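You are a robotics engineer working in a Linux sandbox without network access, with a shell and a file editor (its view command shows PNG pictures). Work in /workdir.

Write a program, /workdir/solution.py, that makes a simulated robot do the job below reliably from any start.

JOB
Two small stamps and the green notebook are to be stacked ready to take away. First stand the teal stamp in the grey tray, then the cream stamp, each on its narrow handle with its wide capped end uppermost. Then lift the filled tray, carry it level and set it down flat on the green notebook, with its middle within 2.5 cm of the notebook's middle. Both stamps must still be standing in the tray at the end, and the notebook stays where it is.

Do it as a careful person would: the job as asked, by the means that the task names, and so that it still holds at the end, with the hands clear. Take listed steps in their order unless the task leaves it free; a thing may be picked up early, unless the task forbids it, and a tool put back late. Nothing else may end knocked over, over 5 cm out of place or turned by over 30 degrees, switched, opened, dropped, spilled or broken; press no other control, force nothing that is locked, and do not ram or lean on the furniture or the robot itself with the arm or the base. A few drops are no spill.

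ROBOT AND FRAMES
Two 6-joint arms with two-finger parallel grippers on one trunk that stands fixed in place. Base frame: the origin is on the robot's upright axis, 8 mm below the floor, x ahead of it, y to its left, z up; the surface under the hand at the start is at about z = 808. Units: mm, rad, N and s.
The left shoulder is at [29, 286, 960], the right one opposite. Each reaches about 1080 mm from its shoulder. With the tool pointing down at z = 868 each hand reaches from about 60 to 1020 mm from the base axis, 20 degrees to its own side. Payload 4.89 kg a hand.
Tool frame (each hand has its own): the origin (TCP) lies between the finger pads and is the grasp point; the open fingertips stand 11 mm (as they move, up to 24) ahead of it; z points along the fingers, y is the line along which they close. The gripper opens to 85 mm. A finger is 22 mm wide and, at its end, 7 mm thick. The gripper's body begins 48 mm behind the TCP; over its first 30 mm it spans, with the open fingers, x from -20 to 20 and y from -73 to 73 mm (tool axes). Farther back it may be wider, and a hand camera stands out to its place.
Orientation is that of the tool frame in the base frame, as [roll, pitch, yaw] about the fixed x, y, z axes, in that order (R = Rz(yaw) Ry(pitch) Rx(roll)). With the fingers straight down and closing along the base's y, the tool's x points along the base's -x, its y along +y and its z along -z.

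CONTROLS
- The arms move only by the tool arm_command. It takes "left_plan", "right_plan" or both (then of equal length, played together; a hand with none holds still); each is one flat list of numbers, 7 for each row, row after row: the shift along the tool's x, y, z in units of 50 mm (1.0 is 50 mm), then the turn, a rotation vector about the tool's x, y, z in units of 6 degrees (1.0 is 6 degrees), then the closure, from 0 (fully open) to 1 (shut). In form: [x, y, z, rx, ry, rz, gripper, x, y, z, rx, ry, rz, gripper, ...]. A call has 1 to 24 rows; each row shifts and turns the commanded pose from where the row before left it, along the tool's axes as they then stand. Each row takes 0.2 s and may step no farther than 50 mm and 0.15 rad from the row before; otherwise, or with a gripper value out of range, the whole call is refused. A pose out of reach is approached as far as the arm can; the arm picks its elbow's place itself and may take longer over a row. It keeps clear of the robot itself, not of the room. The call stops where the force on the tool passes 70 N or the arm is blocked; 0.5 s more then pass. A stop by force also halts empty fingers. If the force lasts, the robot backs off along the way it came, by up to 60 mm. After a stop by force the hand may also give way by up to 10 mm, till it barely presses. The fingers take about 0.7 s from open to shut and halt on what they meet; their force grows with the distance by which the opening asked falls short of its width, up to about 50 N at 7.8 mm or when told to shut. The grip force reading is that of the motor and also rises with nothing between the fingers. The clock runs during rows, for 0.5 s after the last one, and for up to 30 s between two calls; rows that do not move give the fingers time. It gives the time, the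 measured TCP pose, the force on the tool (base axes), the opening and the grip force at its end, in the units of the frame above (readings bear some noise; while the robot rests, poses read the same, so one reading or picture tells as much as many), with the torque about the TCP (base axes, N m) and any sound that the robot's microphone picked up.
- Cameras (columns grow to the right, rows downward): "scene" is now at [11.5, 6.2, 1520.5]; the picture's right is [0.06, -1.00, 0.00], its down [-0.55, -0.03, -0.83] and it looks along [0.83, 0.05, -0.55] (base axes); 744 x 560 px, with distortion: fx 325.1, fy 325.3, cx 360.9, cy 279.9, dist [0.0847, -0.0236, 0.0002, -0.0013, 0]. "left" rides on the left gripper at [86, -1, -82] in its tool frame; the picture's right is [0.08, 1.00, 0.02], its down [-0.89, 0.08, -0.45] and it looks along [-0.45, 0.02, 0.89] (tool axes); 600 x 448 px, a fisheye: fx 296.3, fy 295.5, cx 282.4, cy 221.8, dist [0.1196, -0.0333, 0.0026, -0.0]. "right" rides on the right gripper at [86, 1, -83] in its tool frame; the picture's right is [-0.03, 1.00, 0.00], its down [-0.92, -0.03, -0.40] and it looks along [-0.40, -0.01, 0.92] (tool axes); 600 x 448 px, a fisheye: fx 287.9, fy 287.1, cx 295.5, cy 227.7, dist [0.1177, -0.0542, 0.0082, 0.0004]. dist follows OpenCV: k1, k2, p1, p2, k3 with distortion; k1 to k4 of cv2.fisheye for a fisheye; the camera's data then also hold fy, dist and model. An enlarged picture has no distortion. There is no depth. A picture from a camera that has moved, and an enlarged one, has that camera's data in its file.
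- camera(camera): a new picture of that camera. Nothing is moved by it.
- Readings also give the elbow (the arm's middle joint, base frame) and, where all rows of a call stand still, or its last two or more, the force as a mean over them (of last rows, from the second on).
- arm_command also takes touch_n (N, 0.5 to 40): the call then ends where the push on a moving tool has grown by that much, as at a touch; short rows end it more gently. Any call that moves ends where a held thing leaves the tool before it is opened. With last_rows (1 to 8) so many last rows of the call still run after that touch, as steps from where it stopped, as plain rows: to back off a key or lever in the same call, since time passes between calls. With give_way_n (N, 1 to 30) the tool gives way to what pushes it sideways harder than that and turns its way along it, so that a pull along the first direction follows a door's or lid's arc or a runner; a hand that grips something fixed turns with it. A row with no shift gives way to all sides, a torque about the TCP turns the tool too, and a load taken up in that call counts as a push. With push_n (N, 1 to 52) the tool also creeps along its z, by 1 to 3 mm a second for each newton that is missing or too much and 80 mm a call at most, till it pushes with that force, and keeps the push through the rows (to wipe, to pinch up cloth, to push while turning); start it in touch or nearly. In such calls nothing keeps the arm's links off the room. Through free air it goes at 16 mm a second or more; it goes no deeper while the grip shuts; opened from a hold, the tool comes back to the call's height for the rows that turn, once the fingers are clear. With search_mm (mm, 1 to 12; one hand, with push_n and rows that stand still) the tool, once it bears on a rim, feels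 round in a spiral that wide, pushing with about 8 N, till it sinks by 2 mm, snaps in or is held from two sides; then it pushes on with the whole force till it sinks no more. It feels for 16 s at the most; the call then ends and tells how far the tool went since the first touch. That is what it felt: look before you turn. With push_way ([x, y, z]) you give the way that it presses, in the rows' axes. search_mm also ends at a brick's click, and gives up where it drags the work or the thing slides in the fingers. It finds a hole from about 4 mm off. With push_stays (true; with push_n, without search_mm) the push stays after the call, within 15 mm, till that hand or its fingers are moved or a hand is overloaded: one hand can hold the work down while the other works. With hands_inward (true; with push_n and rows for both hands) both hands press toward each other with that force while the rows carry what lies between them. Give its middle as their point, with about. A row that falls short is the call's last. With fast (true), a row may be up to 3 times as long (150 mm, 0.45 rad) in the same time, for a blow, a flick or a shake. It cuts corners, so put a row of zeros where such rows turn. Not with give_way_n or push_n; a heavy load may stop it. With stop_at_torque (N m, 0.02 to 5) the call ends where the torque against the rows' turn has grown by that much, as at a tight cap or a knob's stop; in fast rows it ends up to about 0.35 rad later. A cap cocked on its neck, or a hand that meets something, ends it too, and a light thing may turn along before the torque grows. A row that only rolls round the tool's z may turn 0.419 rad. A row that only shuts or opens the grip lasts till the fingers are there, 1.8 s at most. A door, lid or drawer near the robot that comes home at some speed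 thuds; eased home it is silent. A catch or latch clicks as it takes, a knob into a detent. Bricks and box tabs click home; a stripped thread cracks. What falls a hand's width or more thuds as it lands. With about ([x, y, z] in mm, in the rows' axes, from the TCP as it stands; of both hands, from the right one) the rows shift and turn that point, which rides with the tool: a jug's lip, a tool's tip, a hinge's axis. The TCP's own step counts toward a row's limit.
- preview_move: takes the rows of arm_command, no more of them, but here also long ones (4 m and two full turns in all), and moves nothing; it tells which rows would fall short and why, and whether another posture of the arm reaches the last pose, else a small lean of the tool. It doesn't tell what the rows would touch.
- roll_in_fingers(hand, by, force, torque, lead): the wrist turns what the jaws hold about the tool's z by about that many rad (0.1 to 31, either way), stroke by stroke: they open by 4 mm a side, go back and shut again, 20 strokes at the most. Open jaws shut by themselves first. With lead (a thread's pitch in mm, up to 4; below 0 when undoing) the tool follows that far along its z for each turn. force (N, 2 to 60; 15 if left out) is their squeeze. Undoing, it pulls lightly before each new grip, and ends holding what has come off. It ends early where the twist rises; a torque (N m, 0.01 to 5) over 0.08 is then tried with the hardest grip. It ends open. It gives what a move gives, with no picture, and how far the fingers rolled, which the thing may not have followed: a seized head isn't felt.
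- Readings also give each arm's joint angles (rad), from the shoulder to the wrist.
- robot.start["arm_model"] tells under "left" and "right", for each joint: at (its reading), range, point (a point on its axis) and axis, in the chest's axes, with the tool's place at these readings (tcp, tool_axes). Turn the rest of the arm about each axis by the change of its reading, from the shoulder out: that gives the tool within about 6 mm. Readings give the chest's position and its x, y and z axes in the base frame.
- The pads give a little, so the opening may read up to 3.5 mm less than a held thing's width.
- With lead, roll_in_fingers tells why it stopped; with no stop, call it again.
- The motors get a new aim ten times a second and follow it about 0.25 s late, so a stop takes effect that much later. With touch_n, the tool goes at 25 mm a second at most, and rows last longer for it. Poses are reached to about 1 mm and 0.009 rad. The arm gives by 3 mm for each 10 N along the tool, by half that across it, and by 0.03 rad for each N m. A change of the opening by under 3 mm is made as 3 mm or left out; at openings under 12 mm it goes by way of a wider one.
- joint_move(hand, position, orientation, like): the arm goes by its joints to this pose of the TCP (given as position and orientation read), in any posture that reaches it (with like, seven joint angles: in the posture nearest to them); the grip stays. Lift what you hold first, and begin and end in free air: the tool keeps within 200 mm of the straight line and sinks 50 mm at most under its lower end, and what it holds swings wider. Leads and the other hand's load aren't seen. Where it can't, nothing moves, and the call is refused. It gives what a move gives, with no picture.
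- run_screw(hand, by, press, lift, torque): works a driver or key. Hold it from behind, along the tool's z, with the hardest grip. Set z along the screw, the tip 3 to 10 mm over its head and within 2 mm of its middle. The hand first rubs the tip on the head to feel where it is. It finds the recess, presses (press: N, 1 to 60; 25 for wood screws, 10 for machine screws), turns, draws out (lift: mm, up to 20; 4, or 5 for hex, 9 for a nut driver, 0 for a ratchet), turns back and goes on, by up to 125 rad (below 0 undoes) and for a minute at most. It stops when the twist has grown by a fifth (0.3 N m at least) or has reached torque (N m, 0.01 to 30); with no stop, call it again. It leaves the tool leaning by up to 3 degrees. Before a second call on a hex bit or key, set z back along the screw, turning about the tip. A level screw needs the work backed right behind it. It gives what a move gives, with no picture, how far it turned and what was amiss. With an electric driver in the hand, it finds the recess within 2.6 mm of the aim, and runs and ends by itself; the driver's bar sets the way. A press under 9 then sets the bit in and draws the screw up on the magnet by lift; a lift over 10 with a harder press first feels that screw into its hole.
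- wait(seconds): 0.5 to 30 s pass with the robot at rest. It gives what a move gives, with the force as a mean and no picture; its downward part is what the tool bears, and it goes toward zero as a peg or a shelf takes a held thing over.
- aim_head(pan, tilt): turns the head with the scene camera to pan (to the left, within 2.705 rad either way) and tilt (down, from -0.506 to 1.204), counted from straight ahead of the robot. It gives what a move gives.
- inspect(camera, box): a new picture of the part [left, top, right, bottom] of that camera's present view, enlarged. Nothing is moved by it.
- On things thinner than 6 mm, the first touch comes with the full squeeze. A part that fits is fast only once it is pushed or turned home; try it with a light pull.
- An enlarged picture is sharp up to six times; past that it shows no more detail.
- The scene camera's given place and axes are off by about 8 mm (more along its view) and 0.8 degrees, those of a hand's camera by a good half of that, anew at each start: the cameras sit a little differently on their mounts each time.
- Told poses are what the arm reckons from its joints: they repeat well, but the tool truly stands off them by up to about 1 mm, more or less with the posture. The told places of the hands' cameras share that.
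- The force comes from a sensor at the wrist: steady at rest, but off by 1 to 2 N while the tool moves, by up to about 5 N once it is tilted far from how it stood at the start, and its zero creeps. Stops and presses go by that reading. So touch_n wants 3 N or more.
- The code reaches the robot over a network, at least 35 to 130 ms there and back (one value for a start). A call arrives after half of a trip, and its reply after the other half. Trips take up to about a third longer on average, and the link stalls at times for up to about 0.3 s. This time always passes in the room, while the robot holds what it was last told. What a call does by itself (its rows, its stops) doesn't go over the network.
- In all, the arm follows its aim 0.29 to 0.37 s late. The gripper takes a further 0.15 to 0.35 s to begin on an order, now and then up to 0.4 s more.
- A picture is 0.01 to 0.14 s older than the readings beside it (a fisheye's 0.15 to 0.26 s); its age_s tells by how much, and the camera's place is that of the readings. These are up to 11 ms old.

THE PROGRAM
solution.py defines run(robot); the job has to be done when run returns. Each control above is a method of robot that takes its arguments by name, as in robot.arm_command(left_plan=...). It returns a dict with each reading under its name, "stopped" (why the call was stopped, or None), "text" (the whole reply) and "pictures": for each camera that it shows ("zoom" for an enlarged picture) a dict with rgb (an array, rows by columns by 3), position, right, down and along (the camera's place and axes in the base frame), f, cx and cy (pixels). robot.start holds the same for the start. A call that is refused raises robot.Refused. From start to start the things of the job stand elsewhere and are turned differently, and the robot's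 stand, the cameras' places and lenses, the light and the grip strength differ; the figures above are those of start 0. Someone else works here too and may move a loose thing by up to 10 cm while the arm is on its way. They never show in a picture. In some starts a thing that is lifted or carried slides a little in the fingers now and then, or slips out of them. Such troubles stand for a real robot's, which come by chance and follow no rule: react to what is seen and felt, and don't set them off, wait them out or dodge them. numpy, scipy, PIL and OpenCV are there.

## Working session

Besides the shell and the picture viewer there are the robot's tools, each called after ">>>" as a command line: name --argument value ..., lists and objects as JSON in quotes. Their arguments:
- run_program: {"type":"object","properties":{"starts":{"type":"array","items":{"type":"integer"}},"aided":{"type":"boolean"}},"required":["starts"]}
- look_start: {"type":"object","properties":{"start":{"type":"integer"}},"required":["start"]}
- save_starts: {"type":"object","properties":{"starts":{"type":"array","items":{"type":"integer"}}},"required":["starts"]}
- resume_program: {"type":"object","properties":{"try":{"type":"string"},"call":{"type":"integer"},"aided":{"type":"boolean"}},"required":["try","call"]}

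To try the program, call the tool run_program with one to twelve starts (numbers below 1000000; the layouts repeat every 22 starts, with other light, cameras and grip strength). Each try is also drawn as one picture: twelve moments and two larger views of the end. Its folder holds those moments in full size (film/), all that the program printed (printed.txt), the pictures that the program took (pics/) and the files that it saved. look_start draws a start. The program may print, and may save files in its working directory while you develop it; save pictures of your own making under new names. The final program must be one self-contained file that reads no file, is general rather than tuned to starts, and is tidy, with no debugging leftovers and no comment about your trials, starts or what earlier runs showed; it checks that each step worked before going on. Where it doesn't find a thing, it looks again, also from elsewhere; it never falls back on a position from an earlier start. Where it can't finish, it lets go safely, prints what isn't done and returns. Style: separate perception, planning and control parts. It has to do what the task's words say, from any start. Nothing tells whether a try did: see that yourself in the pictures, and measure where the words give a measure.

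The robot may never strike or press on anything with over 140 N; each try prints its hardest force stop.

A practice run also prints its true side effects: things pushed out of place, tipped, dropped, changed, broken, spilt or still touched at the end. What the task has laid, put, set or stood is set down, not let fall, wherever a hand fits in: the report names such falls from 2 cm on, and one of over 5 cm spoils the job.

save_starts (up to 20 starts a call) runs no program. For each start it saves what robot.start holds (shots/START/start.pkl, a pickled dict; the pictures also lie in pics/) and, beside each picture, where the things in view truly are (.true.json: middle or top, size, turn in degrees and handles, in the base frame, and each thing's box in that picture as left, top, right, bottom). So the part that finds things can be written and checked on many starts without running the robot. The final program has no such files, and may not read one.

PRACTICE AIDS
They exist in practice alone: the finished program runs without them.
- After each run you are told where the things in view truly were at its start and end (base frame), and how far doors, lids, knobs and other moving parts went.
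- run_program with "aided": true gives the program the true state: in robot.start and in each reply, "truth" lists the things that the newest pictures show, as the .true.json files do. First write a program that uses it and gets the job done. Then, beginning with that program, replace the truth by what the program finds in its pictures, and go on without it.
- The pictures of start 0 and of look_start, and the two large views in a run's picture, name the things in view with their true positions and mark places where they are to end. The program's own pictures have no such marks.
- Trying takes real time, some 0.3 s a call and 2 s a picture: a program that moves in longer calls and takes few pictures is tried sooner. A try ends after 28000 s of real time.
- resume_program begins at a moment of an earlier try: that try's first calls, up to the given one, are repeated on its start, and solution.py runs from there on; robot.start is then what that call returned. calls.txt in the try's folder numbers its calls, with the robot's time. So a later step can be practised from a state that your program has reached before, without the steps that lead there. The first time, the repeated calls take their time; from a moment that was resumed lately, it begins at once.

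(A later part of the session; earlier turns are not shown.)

View /workdir/my/sc0.png

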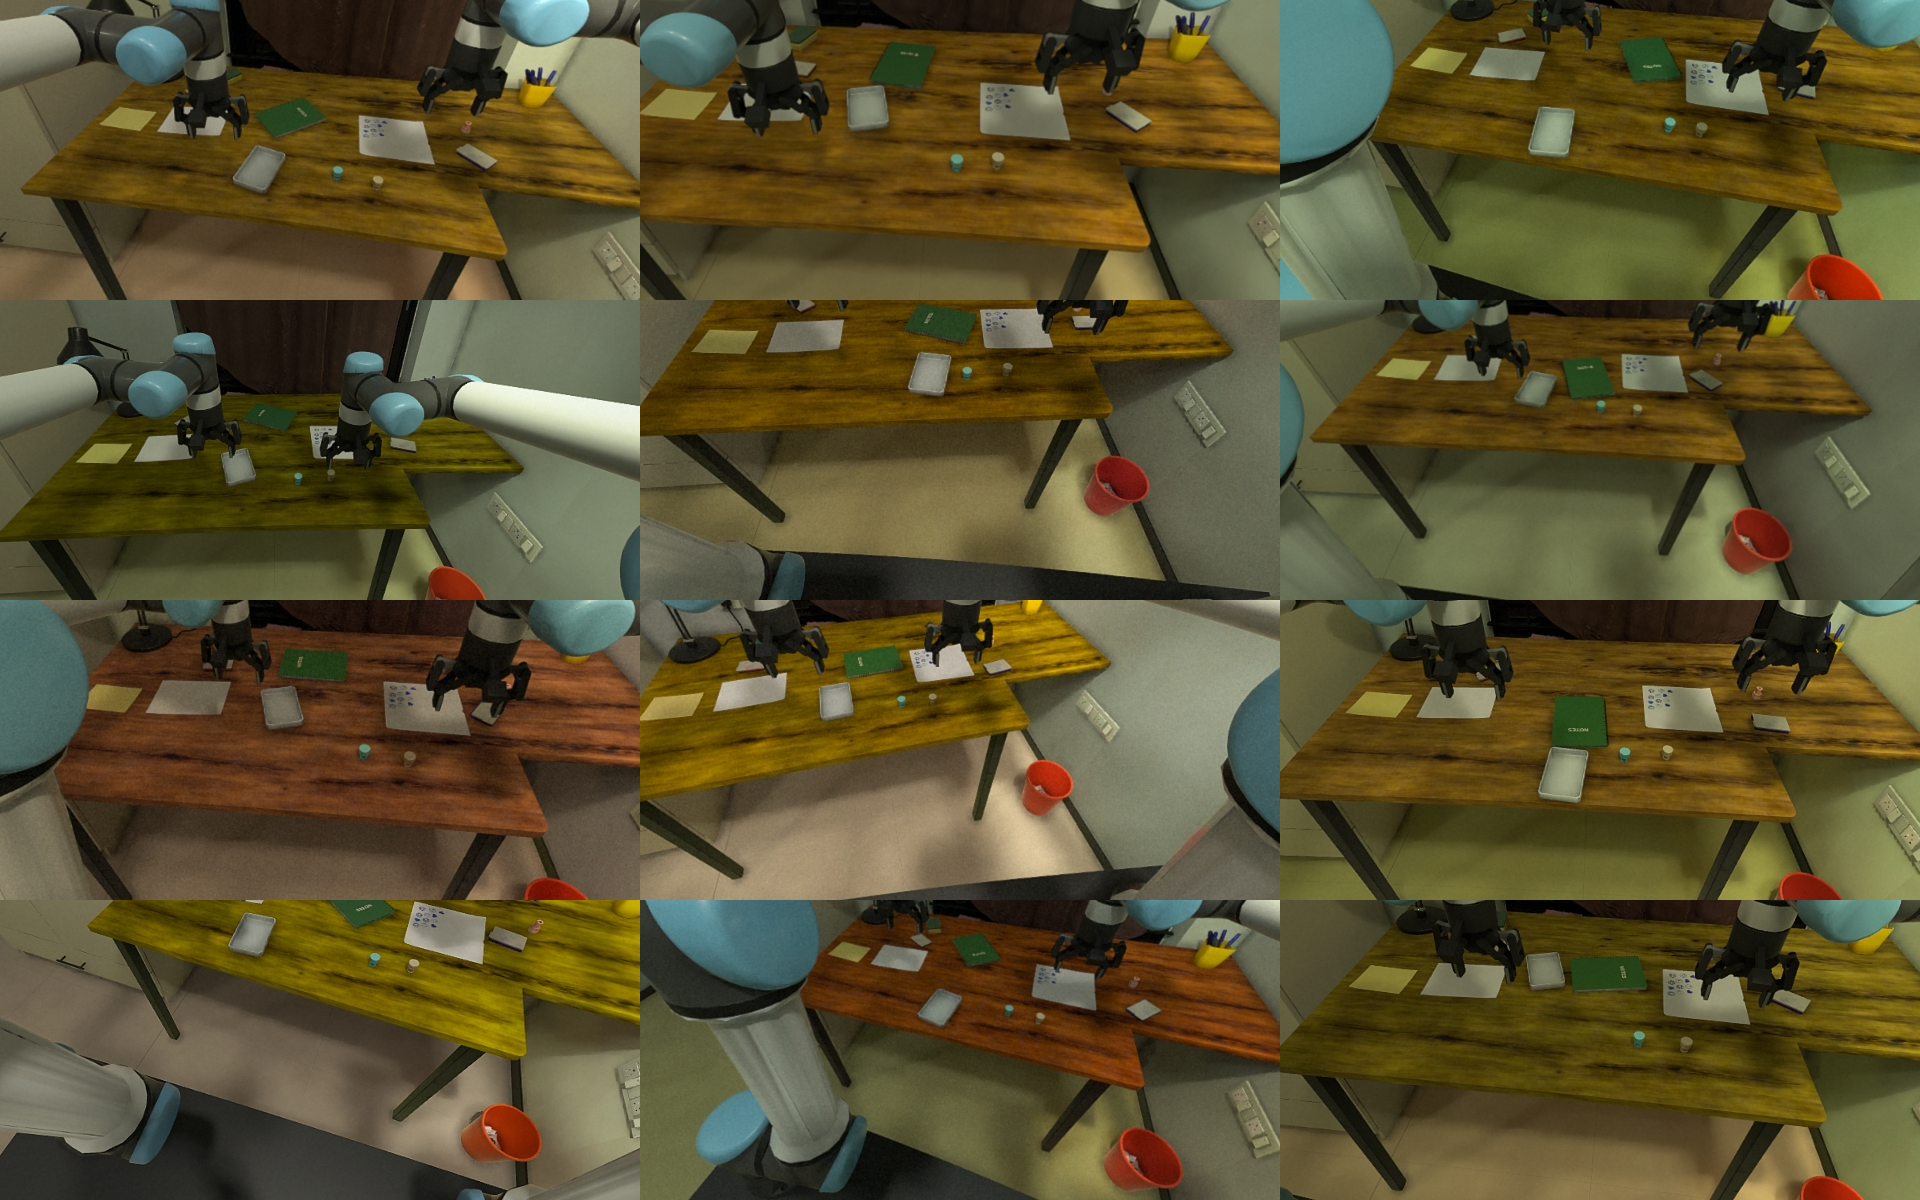

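View /workdir/my/sc1.png

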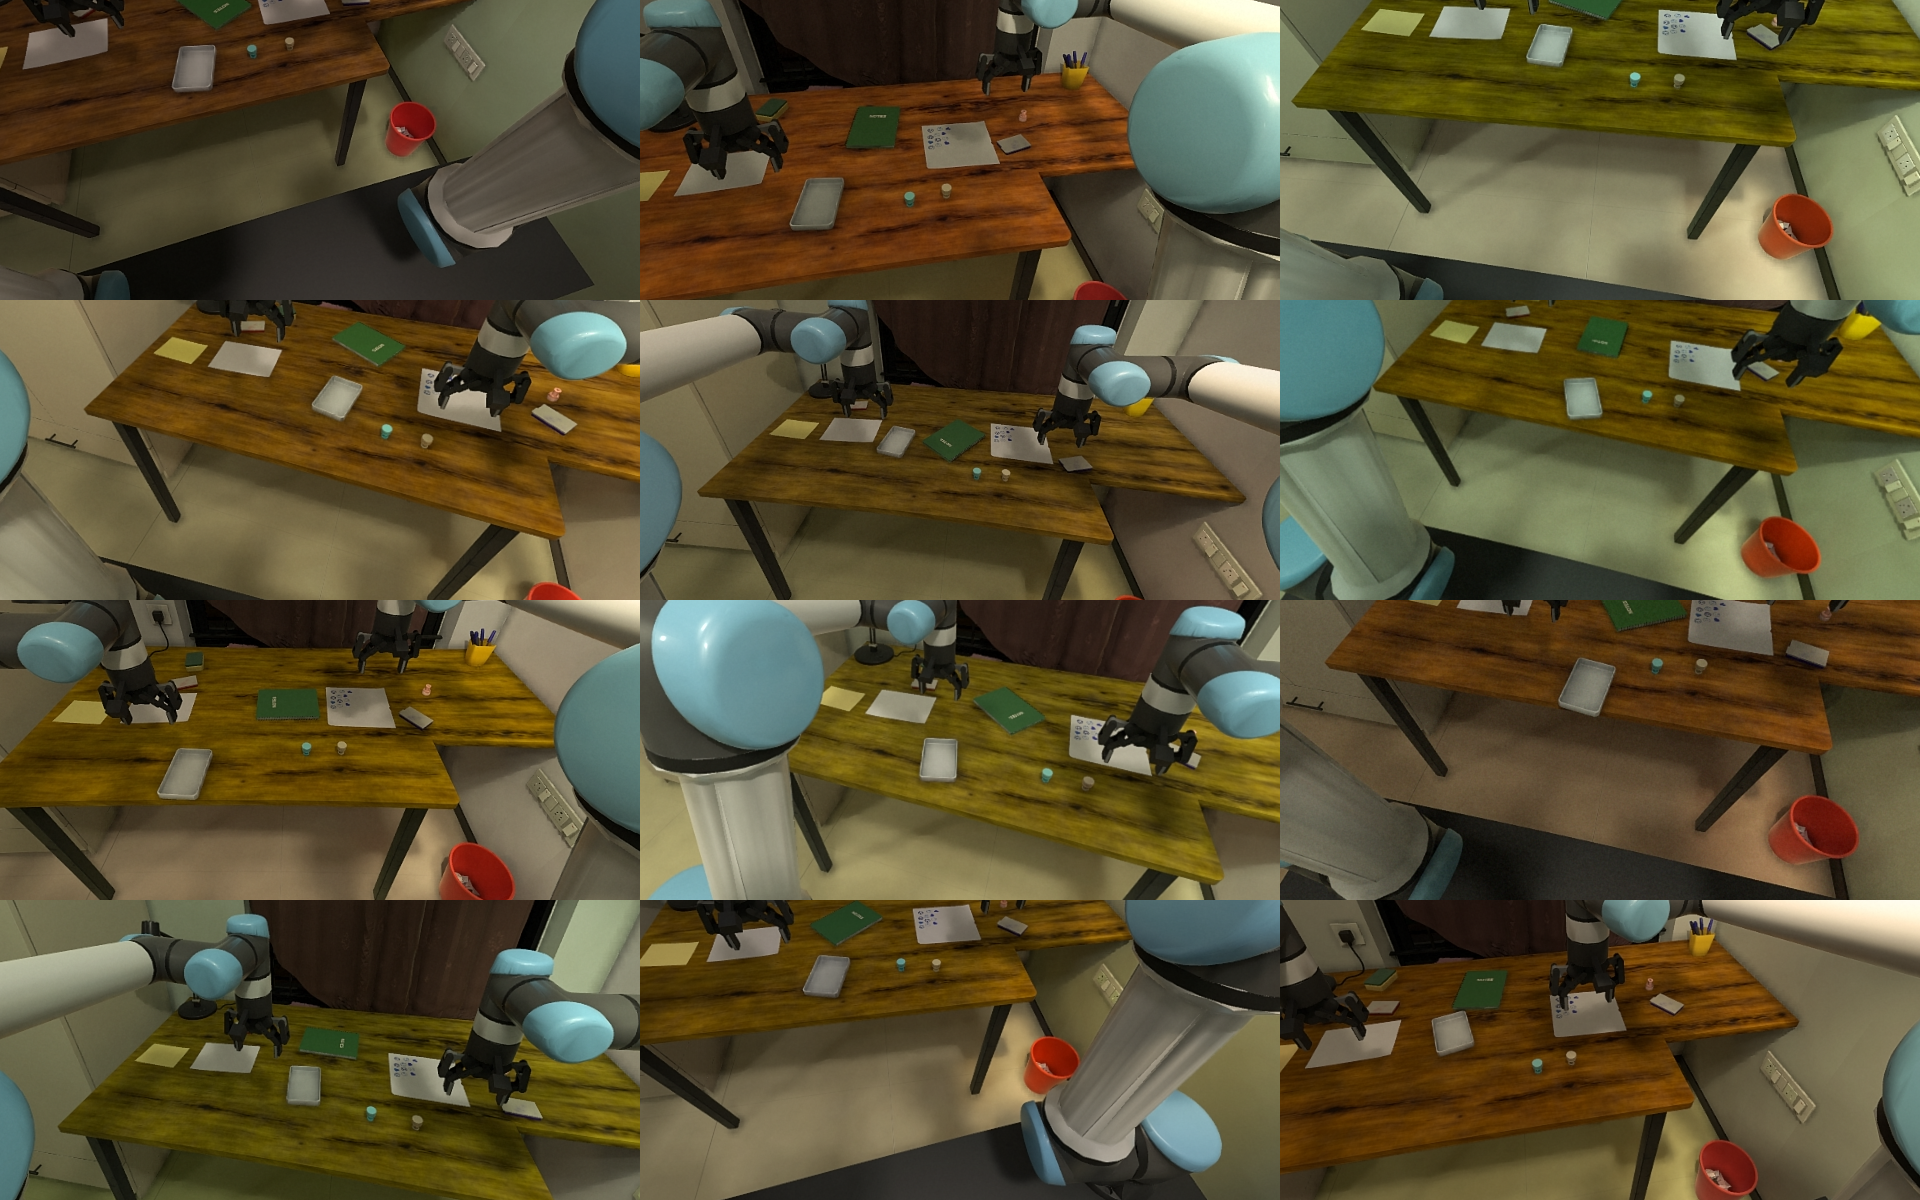

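```bash
cd /workdir && cat > summ.py <<'E'
import pickle, json, sys
import numpy as np
names={}
for s in range(40):
    d=pickle.load(open(f'shots/{s}/start.pkl','rb'))
    th={}
    for c in ['scene','left','right']:
        for t in json.load(open(f'shots/{s}/pics/000_{c}.true.json'))['things']:
            if 'centre' in t: th[t['name']]=t; names.setdefault(t['name'],[]).append(t)
    o=f'{s:2d} '
    for n in ['teal stamp','cream stamp','grey stamp tray','green notebook']:
        t=th.get(n)
        if t: o+=f"| {t['centre'][0]:.0f} {t['centre'][1]:.0f} yaw {t['yaw']:.0f} t{t['tilt']} "
        else: o+='| --- '
    t=th.get('green notebook'); 
    print(o, t and t['foot_top_z'])
for n,v in names.items():
    c=np.array([t['centre'] for t in v]); print(n,len(v),c.min(0),c.max(0),{str(t.get('size')) for t in v},{t.get('tilt') for t in v})
E
python3 summ.py
```

```text
 0 | 664 -119 yaw -97 t0 | 637 -223 yaw -94 t0 | 677 102 yaw -110 t0 | 939 26 yaw -147 t0  [808.0, 821.0]
 1 | 599 -83 yaw -85 t0 | 600 -174 yaw -116 t0 | 802 132 yaw -82 t0 | 1005 40 yaw -105 t0  [806.0, 819.0]
 2 | 624 -47 yaw -102 t0 | 628 -125 yaw -74 t0 | 532 245 yaw -81 t0 | 909 36 yaw 112 t0  [794.0, 807.0]
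 3 | 666 -43 yaw -83 t0 | 683 -154 yaw -94 t0 | 731 171 yaw -70 t0 | 1050 72 yaw -21 t0  [801.0, 814.0]
 4 | 649 -6 yaw -84 t0 | 673 -121 yaw -70 t0 | 650 100 yaw -95 t0 | 893 89 yaw -13 t0  [797.0, 810.0]
 5 | 685 4 yaw -106 t0 | 682 -107 yaw -84 t0 | 752 225 yaw -99 t0 | 843 65 yaw -73 t0  [803.0, 816.0]
 6 | 633 -18 yaw -92 t0 | 629 -125 yaw -103 t0 | 766 220 yaw -69 t0 | 987 163 yaw 3 t0  [793.0, 806.0]
 7 | 689 6 yaw -102 t0 | 689 -97 yaw -94 t0 | 725 222 yaw -80 t0 | 937 108 yaw 10 t0  [798.0, 811.0]
 8 | 647 -80 yaw -74 t0 | 664 -189 yaw -89 t0 | 584 69 yaw -95 t0 | 787 43 yaw 94 t0  [802.0, 815.0]
 9 | 630 -65 yaw -96 t0 | 638 -165 yaw -96 t0 | 636 289 yaw -89 t0 | 885 22 yaw 135 t0  [801.0, 814.0]
10 | 656 10 yaw -90 t0 | 653 -92 yaw -95 t0 | 603 240 yaw -100 t0 | 994 208 yaw 126 t0  [790.0, 803.0]
11 | 627 2 yaw -88 t0 | 633 -108 yaw -85 t0 | 849 298 yaw -68 t0 | 884 118 yaw -164 t0  [803.0, 816.0]
12 | 609 -46 yaw -77 t0 | 609 -156 yaw -98 t0 | 600 116 yaw -102 t0 | 871 34 yaw 122 t0  [799.0, 812.0]
13 | 601 -58 yaw -84 t0 | 611 -156 yaw -72 t0 | 641 170 yaw -99 t0 | 941 21 yaw -101 t0  [801.0, 814.0]
14 | 649 -22 yaw -84 t0 | 660 -133 yaw -91 t0 | 758 223 yaw -92 t0 | 1005 154 yaw -19 t0  [791.0, 804.0]
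15 | 598 -90 yaw -99 t0 | 590 -190 yaw -76 t0 | 703 52 yaw -107 t0 | 1005 -14 yaw 146 t0  [796.0, 809.0]
16 | 678 -72 yaw -95 t0 | 681 -166 yaw -89 t0 | 824 228 yaw -103 t0 | 865 6 yaw 50 t0  [801.0, 814.0]
17 | 638 -109 yaw -99 t0 | 641 -202 yaw -100 t0 | 600 81 yaw -74 t0 | 928 52 yaw 84 t0  [804.0, 817.0]
18 | 614 -54 yaw -79 t0 | 617 -156 yaw -86 t0 | 545 271 yaw -95 t0 | 830 0 yaw 1 t0  [802.0, 815.0]
19 | 626 -56 yaw -84 t0 | 634 -158 yaw -92 t0 | 594 238 yaw -74 t0 | 897 95 yaw 140 t0  [807.0, 820.0]
20 | 604 -49 yaw -80 t0 | 624 -155 yaw -105 t0 | 514 107 yaw -98 t0 | 839 6 yaw 28 t0  [807.0, 820.0]
21 | 655 7 yaw -88 t0 | 660 -111 yaw -75 t0 | 718 214 yaw -78 t0 | 968 181 yaw -177 t0  [803.0, 816.0]
22 | 664 -119 yaw -97 t0 | 637 -223 yaw -94 t0 | 677 102 yaw -110 t0 | 939 26 yaw -147 t0  [808.0, 821.0]
23 | 599 -83 yaw -85 t0 | 600 -174 yaw -116 t0 | 802 132 yaw -82 t0 | 1005 39 yaw -105 t0  [806.0, 819.0]
24 | 624 -47 yaw -102 t0 | 628 -125 yaw -74 t0 | 532 245 yaw -81 t0 | 909 36 yaw 112 t0  [794.0, 807.0]
25 | 666 -43 yaw -83 t0 | 683 -154 yaw -94 t0 | 731 171 yaw -70 t0 | 1050 72 yaw -21 t0  [801.0, 814.0]
26 | 649 -6 yaw -84 t0 | 673 -121 yaw -70 t0 | 650 100 yaw -95 t0 | 893 89 yaw -13 t0  [797.0, 810.0]
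27 | 685 4 yaw -106 t0 | 682 -107 yaw -84 t0 | 752 225 yaw -99 t0 | 843 65 yaw -73 t0  [803.0, 816.0]
28 | 633 -18 yaw -92 t0 | 629 -125 yaw -103 t0 | 766 220 yaw -69 t0 | 987 163 yaw 3 t0  [793.0, 806.0]
29 | 689 6 yaw -102 t0 | 689 -97 yaw -94 t0 | 725 222 yaw -80 t0 | 937 108 yaw 10 t0  [798.0, 811.0]
30 | 647 -80 yaw -74 t0 | 664 -189 yaw -89 t0 | 584 69 yaw -95 t0 | 787 43 yaw 94 t0  [802.0, 815.0]
31 | 630 -65 yaw -96 t0 | 638 -165 yaw -96 t0 | 636 289 yaw -89 t0 | 885 22 yaw 135 t0  [801.0, 814.0]
32 | 656 10 yaw -90 t0 | 653 -92 yaw -95 t0 | 603 240 yaw -100 t0 | 994 208 yaw 126 t0  [790.0, 803.0]
33 | 627 2 yaw -88 t0 | 633 -108 yaw -85 t0 | 849 298 yaw -68 t0 | 884 118 yaw -164 t0  [803.0, 816.0]
34 | 609 -46 yaw -77 t0 | 609 -156 yaw -98 t0 | 600 116 yaw -102 t0 | 871 34 yaw 122 t0  [799.0, 812.0]
35 | 601 -58 yaw -84 t0 | 611 -156 yaw -72 t0 | 641 170 yaw -99 t0 | 941 21 yaw -101 t0  [801.0, 814.0]
36 | 649 -22 yaw -84 t0 | 660 -133 yaw -91 t0 | 758 223 yaw -92 t0 | 1005 154 yaw -19 t0  [791.0, 804.0]
37 | 598 -90 yaw -99 t0 | 590 -190 yaw -76 t0 | 703 52 yaw -107 t0 | 1005 -14 yaw 146 t0  [796.0, 809.0]
38 | 678 -72 yaw -95 t0 | 681 -166 yaw -89 t0 | 824 228 yaw -103 t0 | 865 6 yaw 50 t0  [801.0, 814.0]
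39 | 638 -109 yaw -99 t0 | 641 -202 yaw -100 t0 | 600 81 yaw -74 t0 | 928 52 yaw 84 t0  [804.0, 817.0]
teal stamp 120 [ 598. -119.  806.] [689.  10. 824.] {'[24.0, 24.0, 32.0]'} {0}
cream stamp 120 [ 590. -223.  806.] [689. -92. 824.] {'[24.0, 24.0, 32.0]'} {0}
grey stamp tray 120 [514.  52. 801.] [849. 298. 819.] {'[100.0, 150.0, 22.0]'} {0}
green notebook 120 [787. -14. 797.] [1050.  208.  814.] {'[155.0, 210.0, 13.0]'} {0}
cream stamp cap 120 [ 590. -223.  820.] [689. -92. 838.] {'[26.0, 26.0, 10.0]'} {0}
teal stamp cap 120 [ 598. -119.  820.] [689.  10. 838.] {'[26.0, 26.0, 10.0]'} {0}
stamped sheet 105 [ 792. -316.  790.] [ 913. -147.  808.] {'None'} {None}
violet ink pad lid 66 [ 733. -536.  802.] [ 874. -346.  820.] {'None'} {None}
violet ink pad 66 [ 733. -537.  795.] [ 873. -346.  813.] {'[88.0, 57.0, 10.0]'} {0}
blank white sheet 78 [776. 379. 790.] [894. 520. 808.] {'None'} {None}
red ink pad lid 15 [935. 365. 802.] [1003.  553.  819.] {'None'} {None}
red ink pad 12 [936. 365. 795.] [1004.  465.  812.] {'[88.0, 57.0, 10.0]'} {0}
pink stamp 9 [ 895. -559.  820.] [ 907. -483.  827.] {'[24.0, 24.0, 32.0]'} {180}
pink stamp cap 9 [ 895. -559.  806.] [ 907. -483.  813.] {'[26.0, 26.0, 10.0]'} {180}
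yellow slip 3 [822. 649. 803.] [822. 649. 803.] {'None'} {None}
```

```bash
cd /workdir && python3 -c "
from PIL import Image
import numpy as np
ims=[np.array(Image.open(f'shots/{s}/pics/000_{c}.png').convert('RGB')) for s in (3,6,10) for c in ('left','right')]
Image.fromarray(np.vstack([np.hstack(ims[i:i+2]) for i in range(0,6,2)])).save(f'my/h0.png')
"; cat shots/3/pics/000_left.json; echo; cat shots/6/pics/000_left.json;echo; cat shots/10/pics/000_left.json; echo;  cat shots/3/pics/000_right.json; echo; cat shots/6/pics/000_right.json
python3 -c "
import pickle, numpy as np
from scipy.spatial.transform import Rotation as R
for s in range(0,40,2):
    d=pickle.load(open(f'/workdir/shots/{s}/start.pkl','rb'))
    o=''
    for h in ('left','right'):
        Rm=R.from_euler('xyz',d[h+'_orientation']).as_matrix(); p=d['pictures'][h]
        o+=f\"{np.round(Rm.T@(p['position']-d[h+'_position']))} {np.round(Rm.T@p['along'],2)} {p['f']} \"
    p=d['pictures']['scene']
    print(s,o,p['f'],p['rgb'].shape,p['position'])
"
```

```text
{"position": [447.7, 176.0, 1136.8], "right": [-0.0296, 0.9988, -0.0386], "down": [0.9059, 0.0432, 0.4215], "along": [0.4226, -0.0226, -0.906], "f": 280.3, "cx": 299.6, "cy": 230.9, "fy": 279.6, "dist": [0.0956, -0.0425, 0.0019, 0.0002], "model": "fisheye", "age_s": 0.174}
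{"position": [556.2, 282.9, 1085.6], "right": [0.0121, 0.998, 0.0614], "down": [0.8627, -0.0414, 0.504], "along": [0.5055, 0.0468, -0.8615], "f": 297.9, "cx": 303.9, "cy": 237.4, "fy": 297.2, "dist": [0.1107, -0.0251, 0.0076, 0.0011], "model": "fisheye", "age_s": 0.202}
{"position": [550.1, 358.3, 1161.0], "right": [-0.0088, 0.9982, -0.0582], "down": [0.8908, 0.0343, 0.4531], "along": [0.4543, -0.048, -0.8896], "f": 292.8, "cx": 305.7, "cy": 219.3, "fy": 292.0, "dist": [0.0727, -0.0314, 0.0061, 0.0007], "model": "fisheye", "age_s": 0.201}
{"position": [455.3, -161.2, 1098.5], "right": [-0.0798, 0.9947, -0.0648], "down": [0.9247, 0.0982, 0.3678], "along": [0.3723, -0.0307, -0.9276], "f": 325.9, "cx": 293.3, "cy": 218.4, "fy": 325.1, "dist": [0.0418, -0.0463, 0.0076, 0.0006], "model": "fisheye", "age_s": 0.17}
{"position": [453.4, -166.8, 1153.3], "right": [0.0639, 0.998, -0.0058], "down": [0.877, -0.0535, 0.4776], "along": [0.4763, -0.0356, -0.8785], "f": 281.2, "cx": 306.0, "cy": 229.2, "fy": 280.5, "dist": [0.1216, -0.038, 0.0081, -0.0004], "model": "fisheye", "age_s": 0.202}0 [ 85.  -1. -81.] [-0.45  0.02  0.89] 296.3 [ 85.   2. -83.] [-0.4  -0.01  0.92] 287.9  325.1 (560, 744, 3) [  11.5    6.2 1520.5]
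2 [ 80.  -2. -80.] [-0.43  0.    0.91] 297.5 [ 81.   2. -77.] [-0.37 -0.06  0.93] 307.5  339.7 (560, 744, 3) [2.0000e-01 2.5000e+01 1.5035e+03]
4 [ 79.  -4. -75.] [-0.47  0.03  0.88] 275.8 [ 84.   2. -82.] [-0.4  -0.03  0.92] 285.7  319.6 (560, 744, 3) [  -4.1    4.3 1491.8]
6 [ 79.   7. -79.] [-0.51  0.05  0.86] 297.9 [ 80.   6. -76.] [-0.48 -0.04  0.88] 281.2  376.9 (560, 744, 3) [   5.7   16.4 1509.7]
8 [ 79.  -5. -76.] [-0.45  0.04  0.89] 282.3 [ 76.  -5. -80.] [-0.41 -0.03  0.91] 296.7  366.3 (560, 744, 3) [   7.2    5.4 1510.2]
10 [ 80.   0. -79.] [-0.45 -0.05  0.89] 292.8 [ 78.   5. -78.] [-0.44 -0.04  0.9 ] 284.8  267.0 (560, 744, 3) [  -3.    30.3 1501. ]
12 [ 81.  -5. -75.] [-0.42  0.06  0.91] 307.0 [ 76.  -2. -79.] [-0.37  0.02  0.93] 297.9  312.2 (560, 744, 3) [ -13.1  -22.2 1484.8]
14 [ 82.   2. -80.] [-0.45 -0.01  0.89] 296.9 [ 74.   1. -76.] [-0.46 -0.06  0.89] 296.9  362.5 (560, 744, 3) [  -4.1   12.7 1492.9]
16 [ 80.   5. -76.] [-0.4  -0.03  0.92] 298.5 [ 81.  -4. -81.] [-0.39 -0.07  0.92] 300.6  281.4 (560, 744, 3) [  11.8    9.  1522.3]
18 [ 77.   6. -75.] [-0.49  0.05  0.87] 284.6 [ 81.  -3. -79.] [-0.45 -0.    0.89] 315.4  309.6 (560, 744, 3) [ 6.7000e+00 -9.0000e-01  1.5089e+03]
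20 [ 80.   6. -82.] [-0.45  0.03  0.89] 310.3 [ 83.  -3. -83.] [-0.36 -0.04  0.93] 302.3  356.0 (560, 744, 3) [  -8.7   17.6 1488.3]
22 [ 77.  -1. -80.] [-0.36  0.    0.93] 284.1 [ 83.   1. -82.] [-0.48 -0.02  0.88] 278.3  305.2 (560, 744, 3) [  -4.1  -19.3 1494.7]
24 [ 81.  -4. -79.] [-0.47 -0.02  0.88] 295.0 [ 84.  -2. -82.] [-0.45 -0.04  0.89] 317.8  301.6 (560, 744, 3) [  -2.2  -11.7 1495.3]
26 [ 77.   4. -79.] [-0.44 -0.06  0.89] 316.5 [ 83.   2. -82.] [-0.48 -0.02  0.88] 275.1  342.7 (560, 744, 3) [  -8.8  -12.4 1487.2]
28 [ 82.   5. -78.] [-0.36  0.05  0.93] 298.4 [ 74.   3. -76.] [-0.36 -0.01  0.93] 285.6  333.7 (560, 744, 3) [   2.7   11.4 1502.8]
30 [ 74.  -3. -75.] [-0.41 -0.05  0.91] 301.8 [ 80.  -1. -78.] [-0.42 -0.05  0.91] 288.2  316.3 (560, 744, 3) [ -15.1  -21.6 1482.7]
32 [ 79.   1. -80.] [-0.47  0.06  0.88] 317.5 [ 81.  -3. -76.] [-0.4   0.04  0.92] 304.8  266.6 (560, 744, 3) [   4.4   16.7 1507.4]
34 [ 79.   5. -82.] [-0.46  0.02  0.89] 276.3 [ 78.   6. -77.] [-0.41 -0.05  0.91] 322.7  315.0 (560, 744, 3) [  -8.9    6.3 1486.2]
36 [ 80.   3. -78.] [-0.4   0.06  0.92] 282.0 [ 84.  -4. -82.] [-0.38 -0.04  0.92] 306.8  368.8 (560, 744, 3) [   5.4   13.3 1508.2]
38 [ 75.   2. -76.] [-0.4  -0.03  0.91] 293.0 [ 83.  -5. -79.] [-0.36 -0.05  0.93] 286.3  351.3 (560, 744, 3) [   4.6  -13.7 1506.9]
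```

View /workdir/my/h0.png

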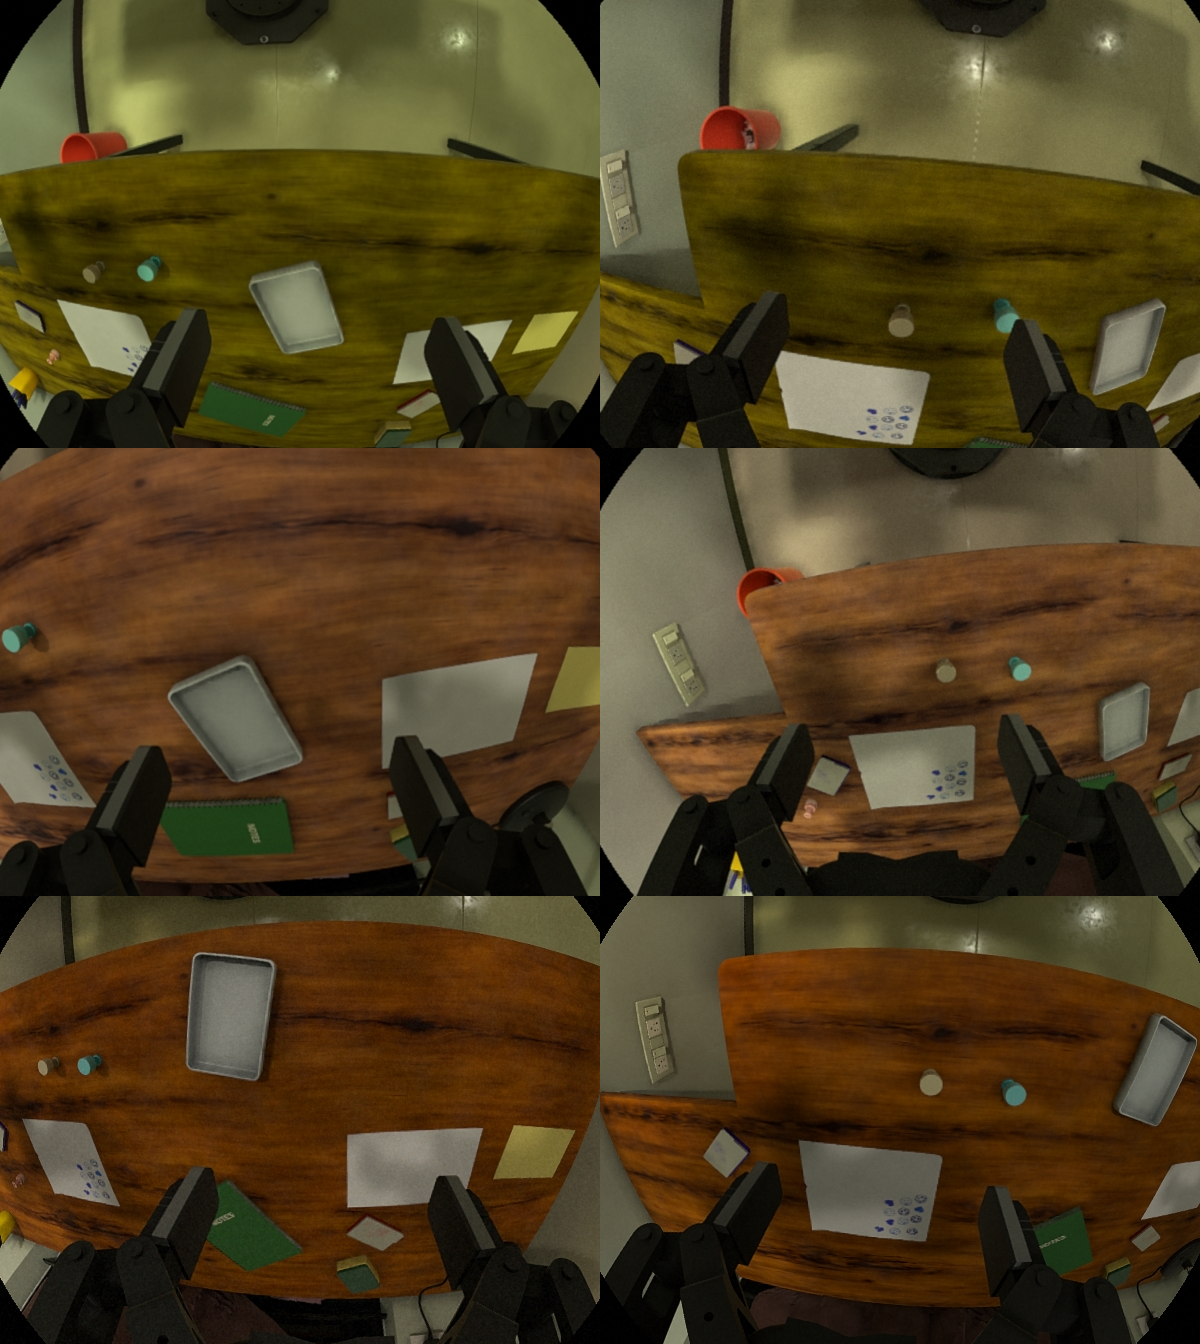

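```bash
cd /workdir && cat > solution.py <<'E'
import numpy as np, cv2, pickle
from scipy.spatial.transform import Rotation as Rot
DOWN=np.diag([-1.,1,-1])
def proj(p,X):
    d=np.asarray(X,float)-p['position']; x,y,z=d@p['right'],d@p['down'],d@p['along']
    if p.get('model')=='fisheye':
        r=np.hypot(x,y); t=np.arctan2(r,z); k=p['dist']; td=t*(1+k[0]*t**2+k[1]*t**4+k[2]*t**6+k[3]*t**8)
        return np.array([p['cx']+p['f']*td*x/r,p['cy']+p['fy']*td*y/r])
    a,b=x/z,y/z; k=p['dist']; r2=a*a+b*b; s=1+k[0]*r2+k[1]*r2*r2
    return np.array([p['cx']+p['f']*a*s,p['cy']+p['fy']*b*s])
def run(robot):
    st={'r':robot.start}
    T={t['name']:t for t in robot.start['truth'] if 'centre' in t} if isinstance(robot.start['truth'],list) else print(robot.start['truth'])
    def rows(h,p,R,g,step=30):
        p0=np.array(st['r'][h+'_position']); R0=Rot.from_euler('xyz',st['r'][h+'_orientation']).as_matrix()
        rv=Rot.from_matrix(R0.T@R).as_rotvec(); n=int(max(1,np.ceil(np.linalg.norm(p-p0)/step),np.ceil(np.linalg.norm(rv)/.12)))
        out=[]
        for i in range(n):
            Ri=R0@Rot.from_rotvec(rv*i/n).as_matrix()
            out+=list(Ri.T@(p-p0)/n/50)+list(rv/n/np.radians(6))+[g]
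        return [float(v) for v in out]
    def move(h,p,R,g=0,step=30,**kw):
        r=robot.arm_command(**{h+'_plan':rows(h,np.array(p,float),R,g,step)},**kw); st['r']=r
        print('MOVE',h,p,'->',r['text'],list(r['pictures']),list(r.keys())); return r
    def zoom(cam,X,half):
        r=robot.camera(camera=cam); p=r['pictures'][cam]; u=proj(p,X)
        print('CAM',r['text'],list(r.keys()))
        r=robot.inspect(camera=cam,box=[int(u[0]-half*1.33),int(u[1]-half),int(u[0]+half*1.33),int(u[1]+half)])
        print('ZOOM',r['text'],{k:(v if k!='rgb' else v.shape) for k,v in r['pictures']['zoom'].items()})
    teal=np.array(T['teal stamp']['centre']); tray=np.array(T['grey stamp tray']['centre']); nb=np.array(T['green notebook']['centre'])
    cream=np.array(T['cream stamp']['centre'])
    zoom('scene',(teal+cream)/2,45)
    zoom('scene',nb,45)
    r=robot.aim_head(pan=0,tilt=.75); print('HEAD',r['text'],list(r['pictures']))
    Ry=lambda a:Rot.from_euler('y',-a,degrees=True).as_matrix()@DOWN
    move('right',teal+[-70,0,90],Ry(30))
    zoom('right',teal,45)
    move('right',cream+[0,0,80],Ry(0))
    zoom('right',cream,45)
    move('right',[550,-350,1100],Ry(0))
    move('left',tray+[0,0,120],Ry(0))
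    zoom('left',tray,120)
    for a in (0,20,35):
        r=robot.preview_move(left_plan=rows('left',np.array([1050,120,840.]),Ry(a),0,step=100)); print('PREVIEW',r)
    move('left',nb+[-60,20,130],Ry(10))
    zoom('left',nb,120)
E
```

```text
(no output)
```

>>> run_program --starts '[0]' --aided true

```text
start 0: the program ran to its end; ended at 15 s after 21 calls; force stops 0; side effects: none; picture: runs/003_start0/film.png
truly, at the start (base frame, mm): teal stamp middle [664.0, -119.0, 824.0], turned -97.0 degrees; grey stamp tray top [677.0, 102.0, 812.0], turned -110.0 degrees; cream stamp middle [637.0, -223.0, 824.0], turned -94.0 degrees; grey stamp tray middle [677.0, 102.0, 819.0], turned -110.0 degrees; green notebook middle [939.0, 26.0, 814.0], turned -147.0 degrees; cream stamp cap middle [637.0, -223.0, 838.0], turned -94.0 degrees; teal stamp cap middle [664.0, -119.0, 838.0], turned -97.0 degrees; stamped sheet middle [855.0, -316.0, 808.0], its own corners [[770.0, -199.0, 810.0], [741.0, -410.0, 808.0], [944.0, -435.0, 811.0], [968.0, -222.0, 808.0]], 100% lying open; violet ink pad lid middle [777.0, -536.0, 820.0], turned to -0.0 degrees (shut 0.0, open 178.0); violet ink pad middle [776.0, -537.0, 813.0], turned -142.0 degrees
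truly, at the end (base frame, mm): teal stamp middle [664.0, -119.0, 824.0], turned -97.0 degrees; grey stamp tray top [677.0, 102.0, 812.0], turned -110.0 degrees; cream stamp middle [637.0, -223.0, 824.0], turned -94.0 degrees; grey stamp tray middle [677.0, 102.0, 819.0], turned -110.0 degrees; green notebook middle [939.0, 26.0, 814.0], turned -147.0 degrees; teal stamp cap middle [664.0, -119.0, 838.0], turned -97.0 degrees; cream stamp cap middle [637.0, -223.0, 838.0], turned -94.0 degrees; blank white sheet middle [901.0, 356.0, 808.0], its own corners [[831.0, 464.0, 811.0], [823.0, 254.0, 811.0], [970.0, 248.0, 808.0], [979.0, 458.0, 808.0]], 100% lying open; stamped sheet middle [855.0, -316.0, 808.0], its own corners [[770.0, -199.0, 810.0], [741.0, -410.0, 808.0], [944.0, -435.0, 811.0], [968.0, -222.0, 808.0]], 100% lying open; violet ink pad lid middle [777.0, -536.0, 820.0], turned to -0.0 degrees (shut 0.0, open 178.0); sponge middle [1180.0, 291.0, 824.0]; violet ink pad middle [776.0, -537.0, 813.0], turned -142.0 degrees; red ink pad lid middle [1082.0, 393.0, 820.0], turned to -0.0 degrees (shut 0.0, open 178.0); red ink pad middle [1083.0, 393.0, 813.0], turned -42.0 degrees
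truly, parts that move: violet ink pad lid turns from 0 (shut) to 178 (open) degrees: -0 at the start, -0 to -0 on the way, -0 at the end; red ink pad lid turns from 0 (shut) to 178 (open) degrees: -0 at the start, -0 to -0 on the way, -0 at the end
rs': [[831.0, 464.0, 811.0], [823.0, 254.0, 811.0], [970.0, 248.0, 808.0], [979.0, 458.0, 808.0]], 'lies_open': 1.0}, {'name': 'violet ink pad lid', 'centre': [777.0, -536.0, 820.0], 'handles': [[804.0, -498.0, 820.0]], 'moves': 'turns', 'axis': [0.79, 0.61, 0.0], 'pivot': [794.0, -561.0, 817.0], 'now': -0.0, 'shut_open': [0.0, 178.0]}, {'name': 'violet ink pad', 'centre': [776.0, -537.0, 813.0], 'size': [88.0, 57.0, 10.0], 'yaw': -142.0, 'tilt': 0, 'foot_top_z': [808.0, 818.0]}, {'name': 'stamped sheet', 'centre': [855.0, -316.0, 808.0], 'corners': [[968.0, -222.0, 808.0], [770.0, -199.0, 810.0], [741.0, -410.0, 808.0], [944.0, -435.0, 811.0]], 'top_z': 811.0, 'own_corners': [[770.0, -199.0, 810.0], [741.0, -410.0, 808.0], [944.0, -435.0, 811.0], [968.0, -222.0, 808.0]], 'lies_open': 1.0}], 'pictures': {}}
MOVE left [879.  46. 944.] -> time_s: 14.9
left_position: [878.3, 45.6, 944.8]
left_orientation: [3.14, 0.171, 3.142]
left_contact_force: [0.3, -0.2, -0.8]
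left_ft_torque: [0.01, -0.02, -0.01]
left_grip_width: 85.3
left_finger_force: 0.1
left_joint angles: [0.293, 1.019, 0.0, 0.592, 1.775, 1.621, 0.29]
left_elbow: [403.9, 309.0, 1183.0]
right_position: [550.2, -349.8, 1100.3]
right_orientation: [3.141, -0.002, -3.14]
right_contact_force: [-0.1, -0.3, 0.2]
right_ft_torque: [0.04, -0.02, 0.02]
right_grip_width: 85.3
right_finger_force: 0.0
right_joint angles: [-0.133, -0.03, 0.0, 1.707, 1.676, 1.571, -0.133]
right_elbow: [49.1, -411.0, 1384.9]
left joints allow a turn about the tool's z of: [3.316, -2.618]
chest position: [0.0, -0.1, 960.0]
chest axes: [[1.0, 0.0, 0.0], [0.0, 1.0, 0.0001], [0.0, -0.0001, 1.0]]
head pan, tilt: [-0.002, 0.75] [] ['stopped', 'text', 'time_s', 'left_position', 'left_orientation', 'left_contact_force', 'left_ft_torque', 'left_grip_width', 'left_finger_force', 'left_joint angles', 'left_elbow', 'right_position', 'right_orientation', 'right_contact_force', 'right_ft_torque', 'right_grip_width', 'right_finger_force', 'right_joint angles', 'right_elbow', "left joints allow a turn about the tool's z of", 'chest position', 'chest axes', 'head pan, tilt', 'truth', 'pictures']
CAM taken ['stopped', 'text', 'taken', 'truth', 'pictures']
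ZOOM 1.66 times; it has an f, cx and cy of its own {'position': array([ 780.6,   44.4, 1009.3]), 'right': array([-0.0773,  0.9963, -0.0369]), 'down': array([0.7978, 0.0841, 0.5969]), 'along': array([ 0.5978,  0.0167, -0.8014]), 'f': 490.9, 'cx': 360.6, 'cy': 280.5, 'age_s': 0.182, 'rgb': (600, 600, 3)}
```

```bash
cd /workdir/runs/003_start0 && ls . pics film && cat calls.txt | cut -c1-200 && grep -E "^(ZOOM|CAM|HEAD)" printed.txt | cut -c1-400; grep PREVIEW printed.txt | sed "s/'truth.*//"; grep -A2 -E "^MOVE left" printed.txt;  grep -A10 -E "^MOVE right" printed.txt | grep -E "MOVE|right"
```

```text
.:
calls.txt
film
film.png
pics
printed.txt
solution.py

film:
00_0s.png
01_0s.png
02_0s.png
03_0s.png
04_0s.png
05_0s.png
06_7s.png
07_7s.png
08_12s.png
09_12s.png
10_15s.png
11_15s.png

pics:
000_left.json
000_left.png
000_right.json
000_right.png
000_scene.json
000_scene.png
001_scene.json
001_scene.png
002_zoom.json
002_zoom.png
003_scene.json
003_scene.png
004_zoom.json
004_zoom.png
007_right.json
007_right.png
008_zoom.json
008_zoom.png
011_right.json
011_right.png
012_zoom.json
012_zoom.png
016_left.json
016_left.png
017_zoom.json
017_zoom.png
022_left.json
022_left.png
023_zoom.json
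023_zoom.png
1 0.1 s camera
2 0.3 s inspect
3 0.4 s camera
4 0.6 s inspect
5 1.9 s aim_head
6 4.7 s arm_command
7 4.8 s camera
8 4.9 s inspect
9 6.8 s arm_command
10 6.9 s camera
11 7.0 s inspect
12 9.8 s arm_command
13 12.0 s arm_command
14 12.2 s camera
15 12.3 s inspect
16 12.4 s preview_move
17 12.6 s preview_move
18 12.7 s preview_move
19 14.9 s arm_command
20 15.1 s camera
21 15.2 s inspect
CAM taken ['stopped', 'text', 'taken', 'truth', 'pictures']
ZOOM 6.29 times; it has an f, cx and cy of its own {'position': array([  11.5,    6.2, 1520.5]), 'right': array([ 0.0633, -0.998 ,  0.    ]), 'down': array([-0.5499, -0.0348, -0.8345]), 'along': array([ 0.8329,  0.0528, -0.551 ]), 'f': 2044.6, 'cx': -112.8, 'cy': -245.7, 'age_s': 0.022, 'rgb': (564, 744, 3)}
CAM taken ['stopped', 'text', 'taken', 'truth', 'pictures']
ZOOM 6.22 times; it has an f, cx and cy of its own {'position': array([  11.5,    6.2, 1520.5]), 'right': array([ 0.0632, -0.998 ,  0.    ]), 'down': array([-0.5499, -0.0348, -0.8345]), 'along': array([ 0.8329,  0.0528, -0.551 ]), 'f': 2022.0, 'cx': 309.1, 'cy': 151.5, 'age_s': 0.031, 'rgb': (564, 744, 3)}
HEAD time_s: 1.9
CAM taken ['stopped', 'text', 'taken', 'truth', 'pictures']
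ZOOM 4.89 times; it has an f, cx and cy of its own {'position': array([ 478.1, -117.3,  943.6]), 'right': array([0.0292, 0.9994, 0.0177]), 'down': array([ 0.5994, -0.0317,  0.7998]), 'along': array([ 0.7999, -0.0127, -0.6   ]), 'f': 1409.2, 'cx': 291.9, 'cy': 197.5, 'age_s': 0.163, 'rgb': (600, 600, 3)}
CAM taken ['stopped', 'text', 'taken', 'truth', 'pictures']
ZOOM 4.94 times; it has an f, cx and cy of its own {'position': array([ 552.6, -221.8,  986.7]), 'right': array([ 0.0314,  0.9995, -0.0018]), 'down': array([ 0.916 , -0.0281,  0.4002]), 'along': array([ 0.4   , -0.0143, -0.9164]), 'f': 1422.6, 'cx': 289.6, 'cy': 206.7, 'age_s': 0.172, 'rgb': (600, 600, 3)}
CAM taken ['stopped', 'text', 'taken', 'truth', 'pictures']
ZOOM 1.66 times; it has an f, cx and cy of its own {'position': array([ 592.1,  101.4, 1019.1]), 'right': array([-0.081 ,  0.9964, -0.0243]), 'down': array([0.8888, 0.0833, 0.4506]), 'along': array([ 0.451 ,  0.0149, -0.8924]), 'f': 490.5, 'cx': 306.2, 'cy': 340.0, 'age_s': 0.179, 'rgb': (600, 600, 3)}
CAM taken ['stopped', 'text', 'taken', 'truth', 'pictures']
ZOOM 1.66 times; it has an f, cx and cy of its own {'position': array([ 780.6,   44.4, 1009.3]), 'right': array([-0.0773,  0.9963, -0.0369]), 'down': array([0.7978, 0.0841, 0.5969]), 'along': array([ 0.5978,  0.0167, -0.8014]), 'f': 490.9, 'cx': 360.6, 'cy': 280.5, 'age_s': 0.182, 'rgb': (600, 600, 3)}
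PREVIEW {'stopped': None, 'text': 'left hand would fall short: row 3, 4 (row 3: joint 3 at its end (1 is at the shoulder); short by 37.0 mm and 0.0 rad; no clear posture reaches the last pose from here)', 'left hand would fall short': 'row 3, 4 (row 3: joint 3 at its end (1 is at the shoulder); short by 37.0 mm and 0.0 rad; no clear posture reaches the last pose from here)', 
PREVIEW {'stopped': None, 'text': 'left hand would fall short: row 4 (row 4: joint 3 at its end (1 is at the shoulder); short by 54.0 mm and 0.052 rad; no clear posture reaches the last pose from here)', 'left hand would fall short': 'row 4 (row 4: joint 3 at its end (1 is at the shoulder); short by 54.0 mm and 0.052 rad; no clear posture reaches the last pose from here)', 
PREVIEW {'stopped': None, 'text': 'every row is in reach', 'every row is in reach': '', 
MOVE left [677. 102. 939.] -> time_s: 12.0
left_position: [677.2, 102.3, 938.1]
left_orientation: [-3.141, -0.002, 3.141]
--
MOVE left [879.  46. 944.] -> time_s: 14.9
left_position: [878.3, 45.6, 944.8]
left_orientation: [3.14, 0.171, 3.142]
MOVE right [ 594. -119.  914.] -> time_s: 4.7
right_position: [593.2, -118.6, 914.3]
right_orientation: [3.14, 0.52, 3.138]
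MOVE right [ 637. -223.  904.] -> time_s: 6.8
right_position: [637.8, -223.0, 903.9]
right_orientation: [-3.142, 0.004, -3.14]
MOVE right [550, -350, 1100] -> time_s: 9.8
right_position: [550.4, -349.6, 1100.8]
right_orientation: [3.141, 0.0, -3.14]
```

```bash
cd /workdir && cat > mont.py <<'E'
import sys
from PIL import Image, ImageDraw
out=sys.argv[1]; cols=int(sys.argv[2]); w=int(sys.argv[3]); fs=sys.argv[4:]
ims=[Image.open(f).convert('RGB') for f in fs]
ims=[im.resize((w,int(im.height*w/im.width)),Image.LANCZOS) for im in ims]
h=max(i.height for i in ims); rows=-(-len(ims)//cols)
M=Image.new('RGB',(cols*w,rows*h))
for k,im in enumerate(ims):
    ImageDraw.Draw(im).text((2,2),'/'.join(fs[k].split('/')[-3:]).replace('pics/',''),fill=(255,255,255)); M.paste(im,((k%cols)*w,(k//cols)*h))
M.save(out)
E
python3 mont.py my/m.png 3 560 runs/003_start0/pics/*zoom.png
```

```text
(no output)
```

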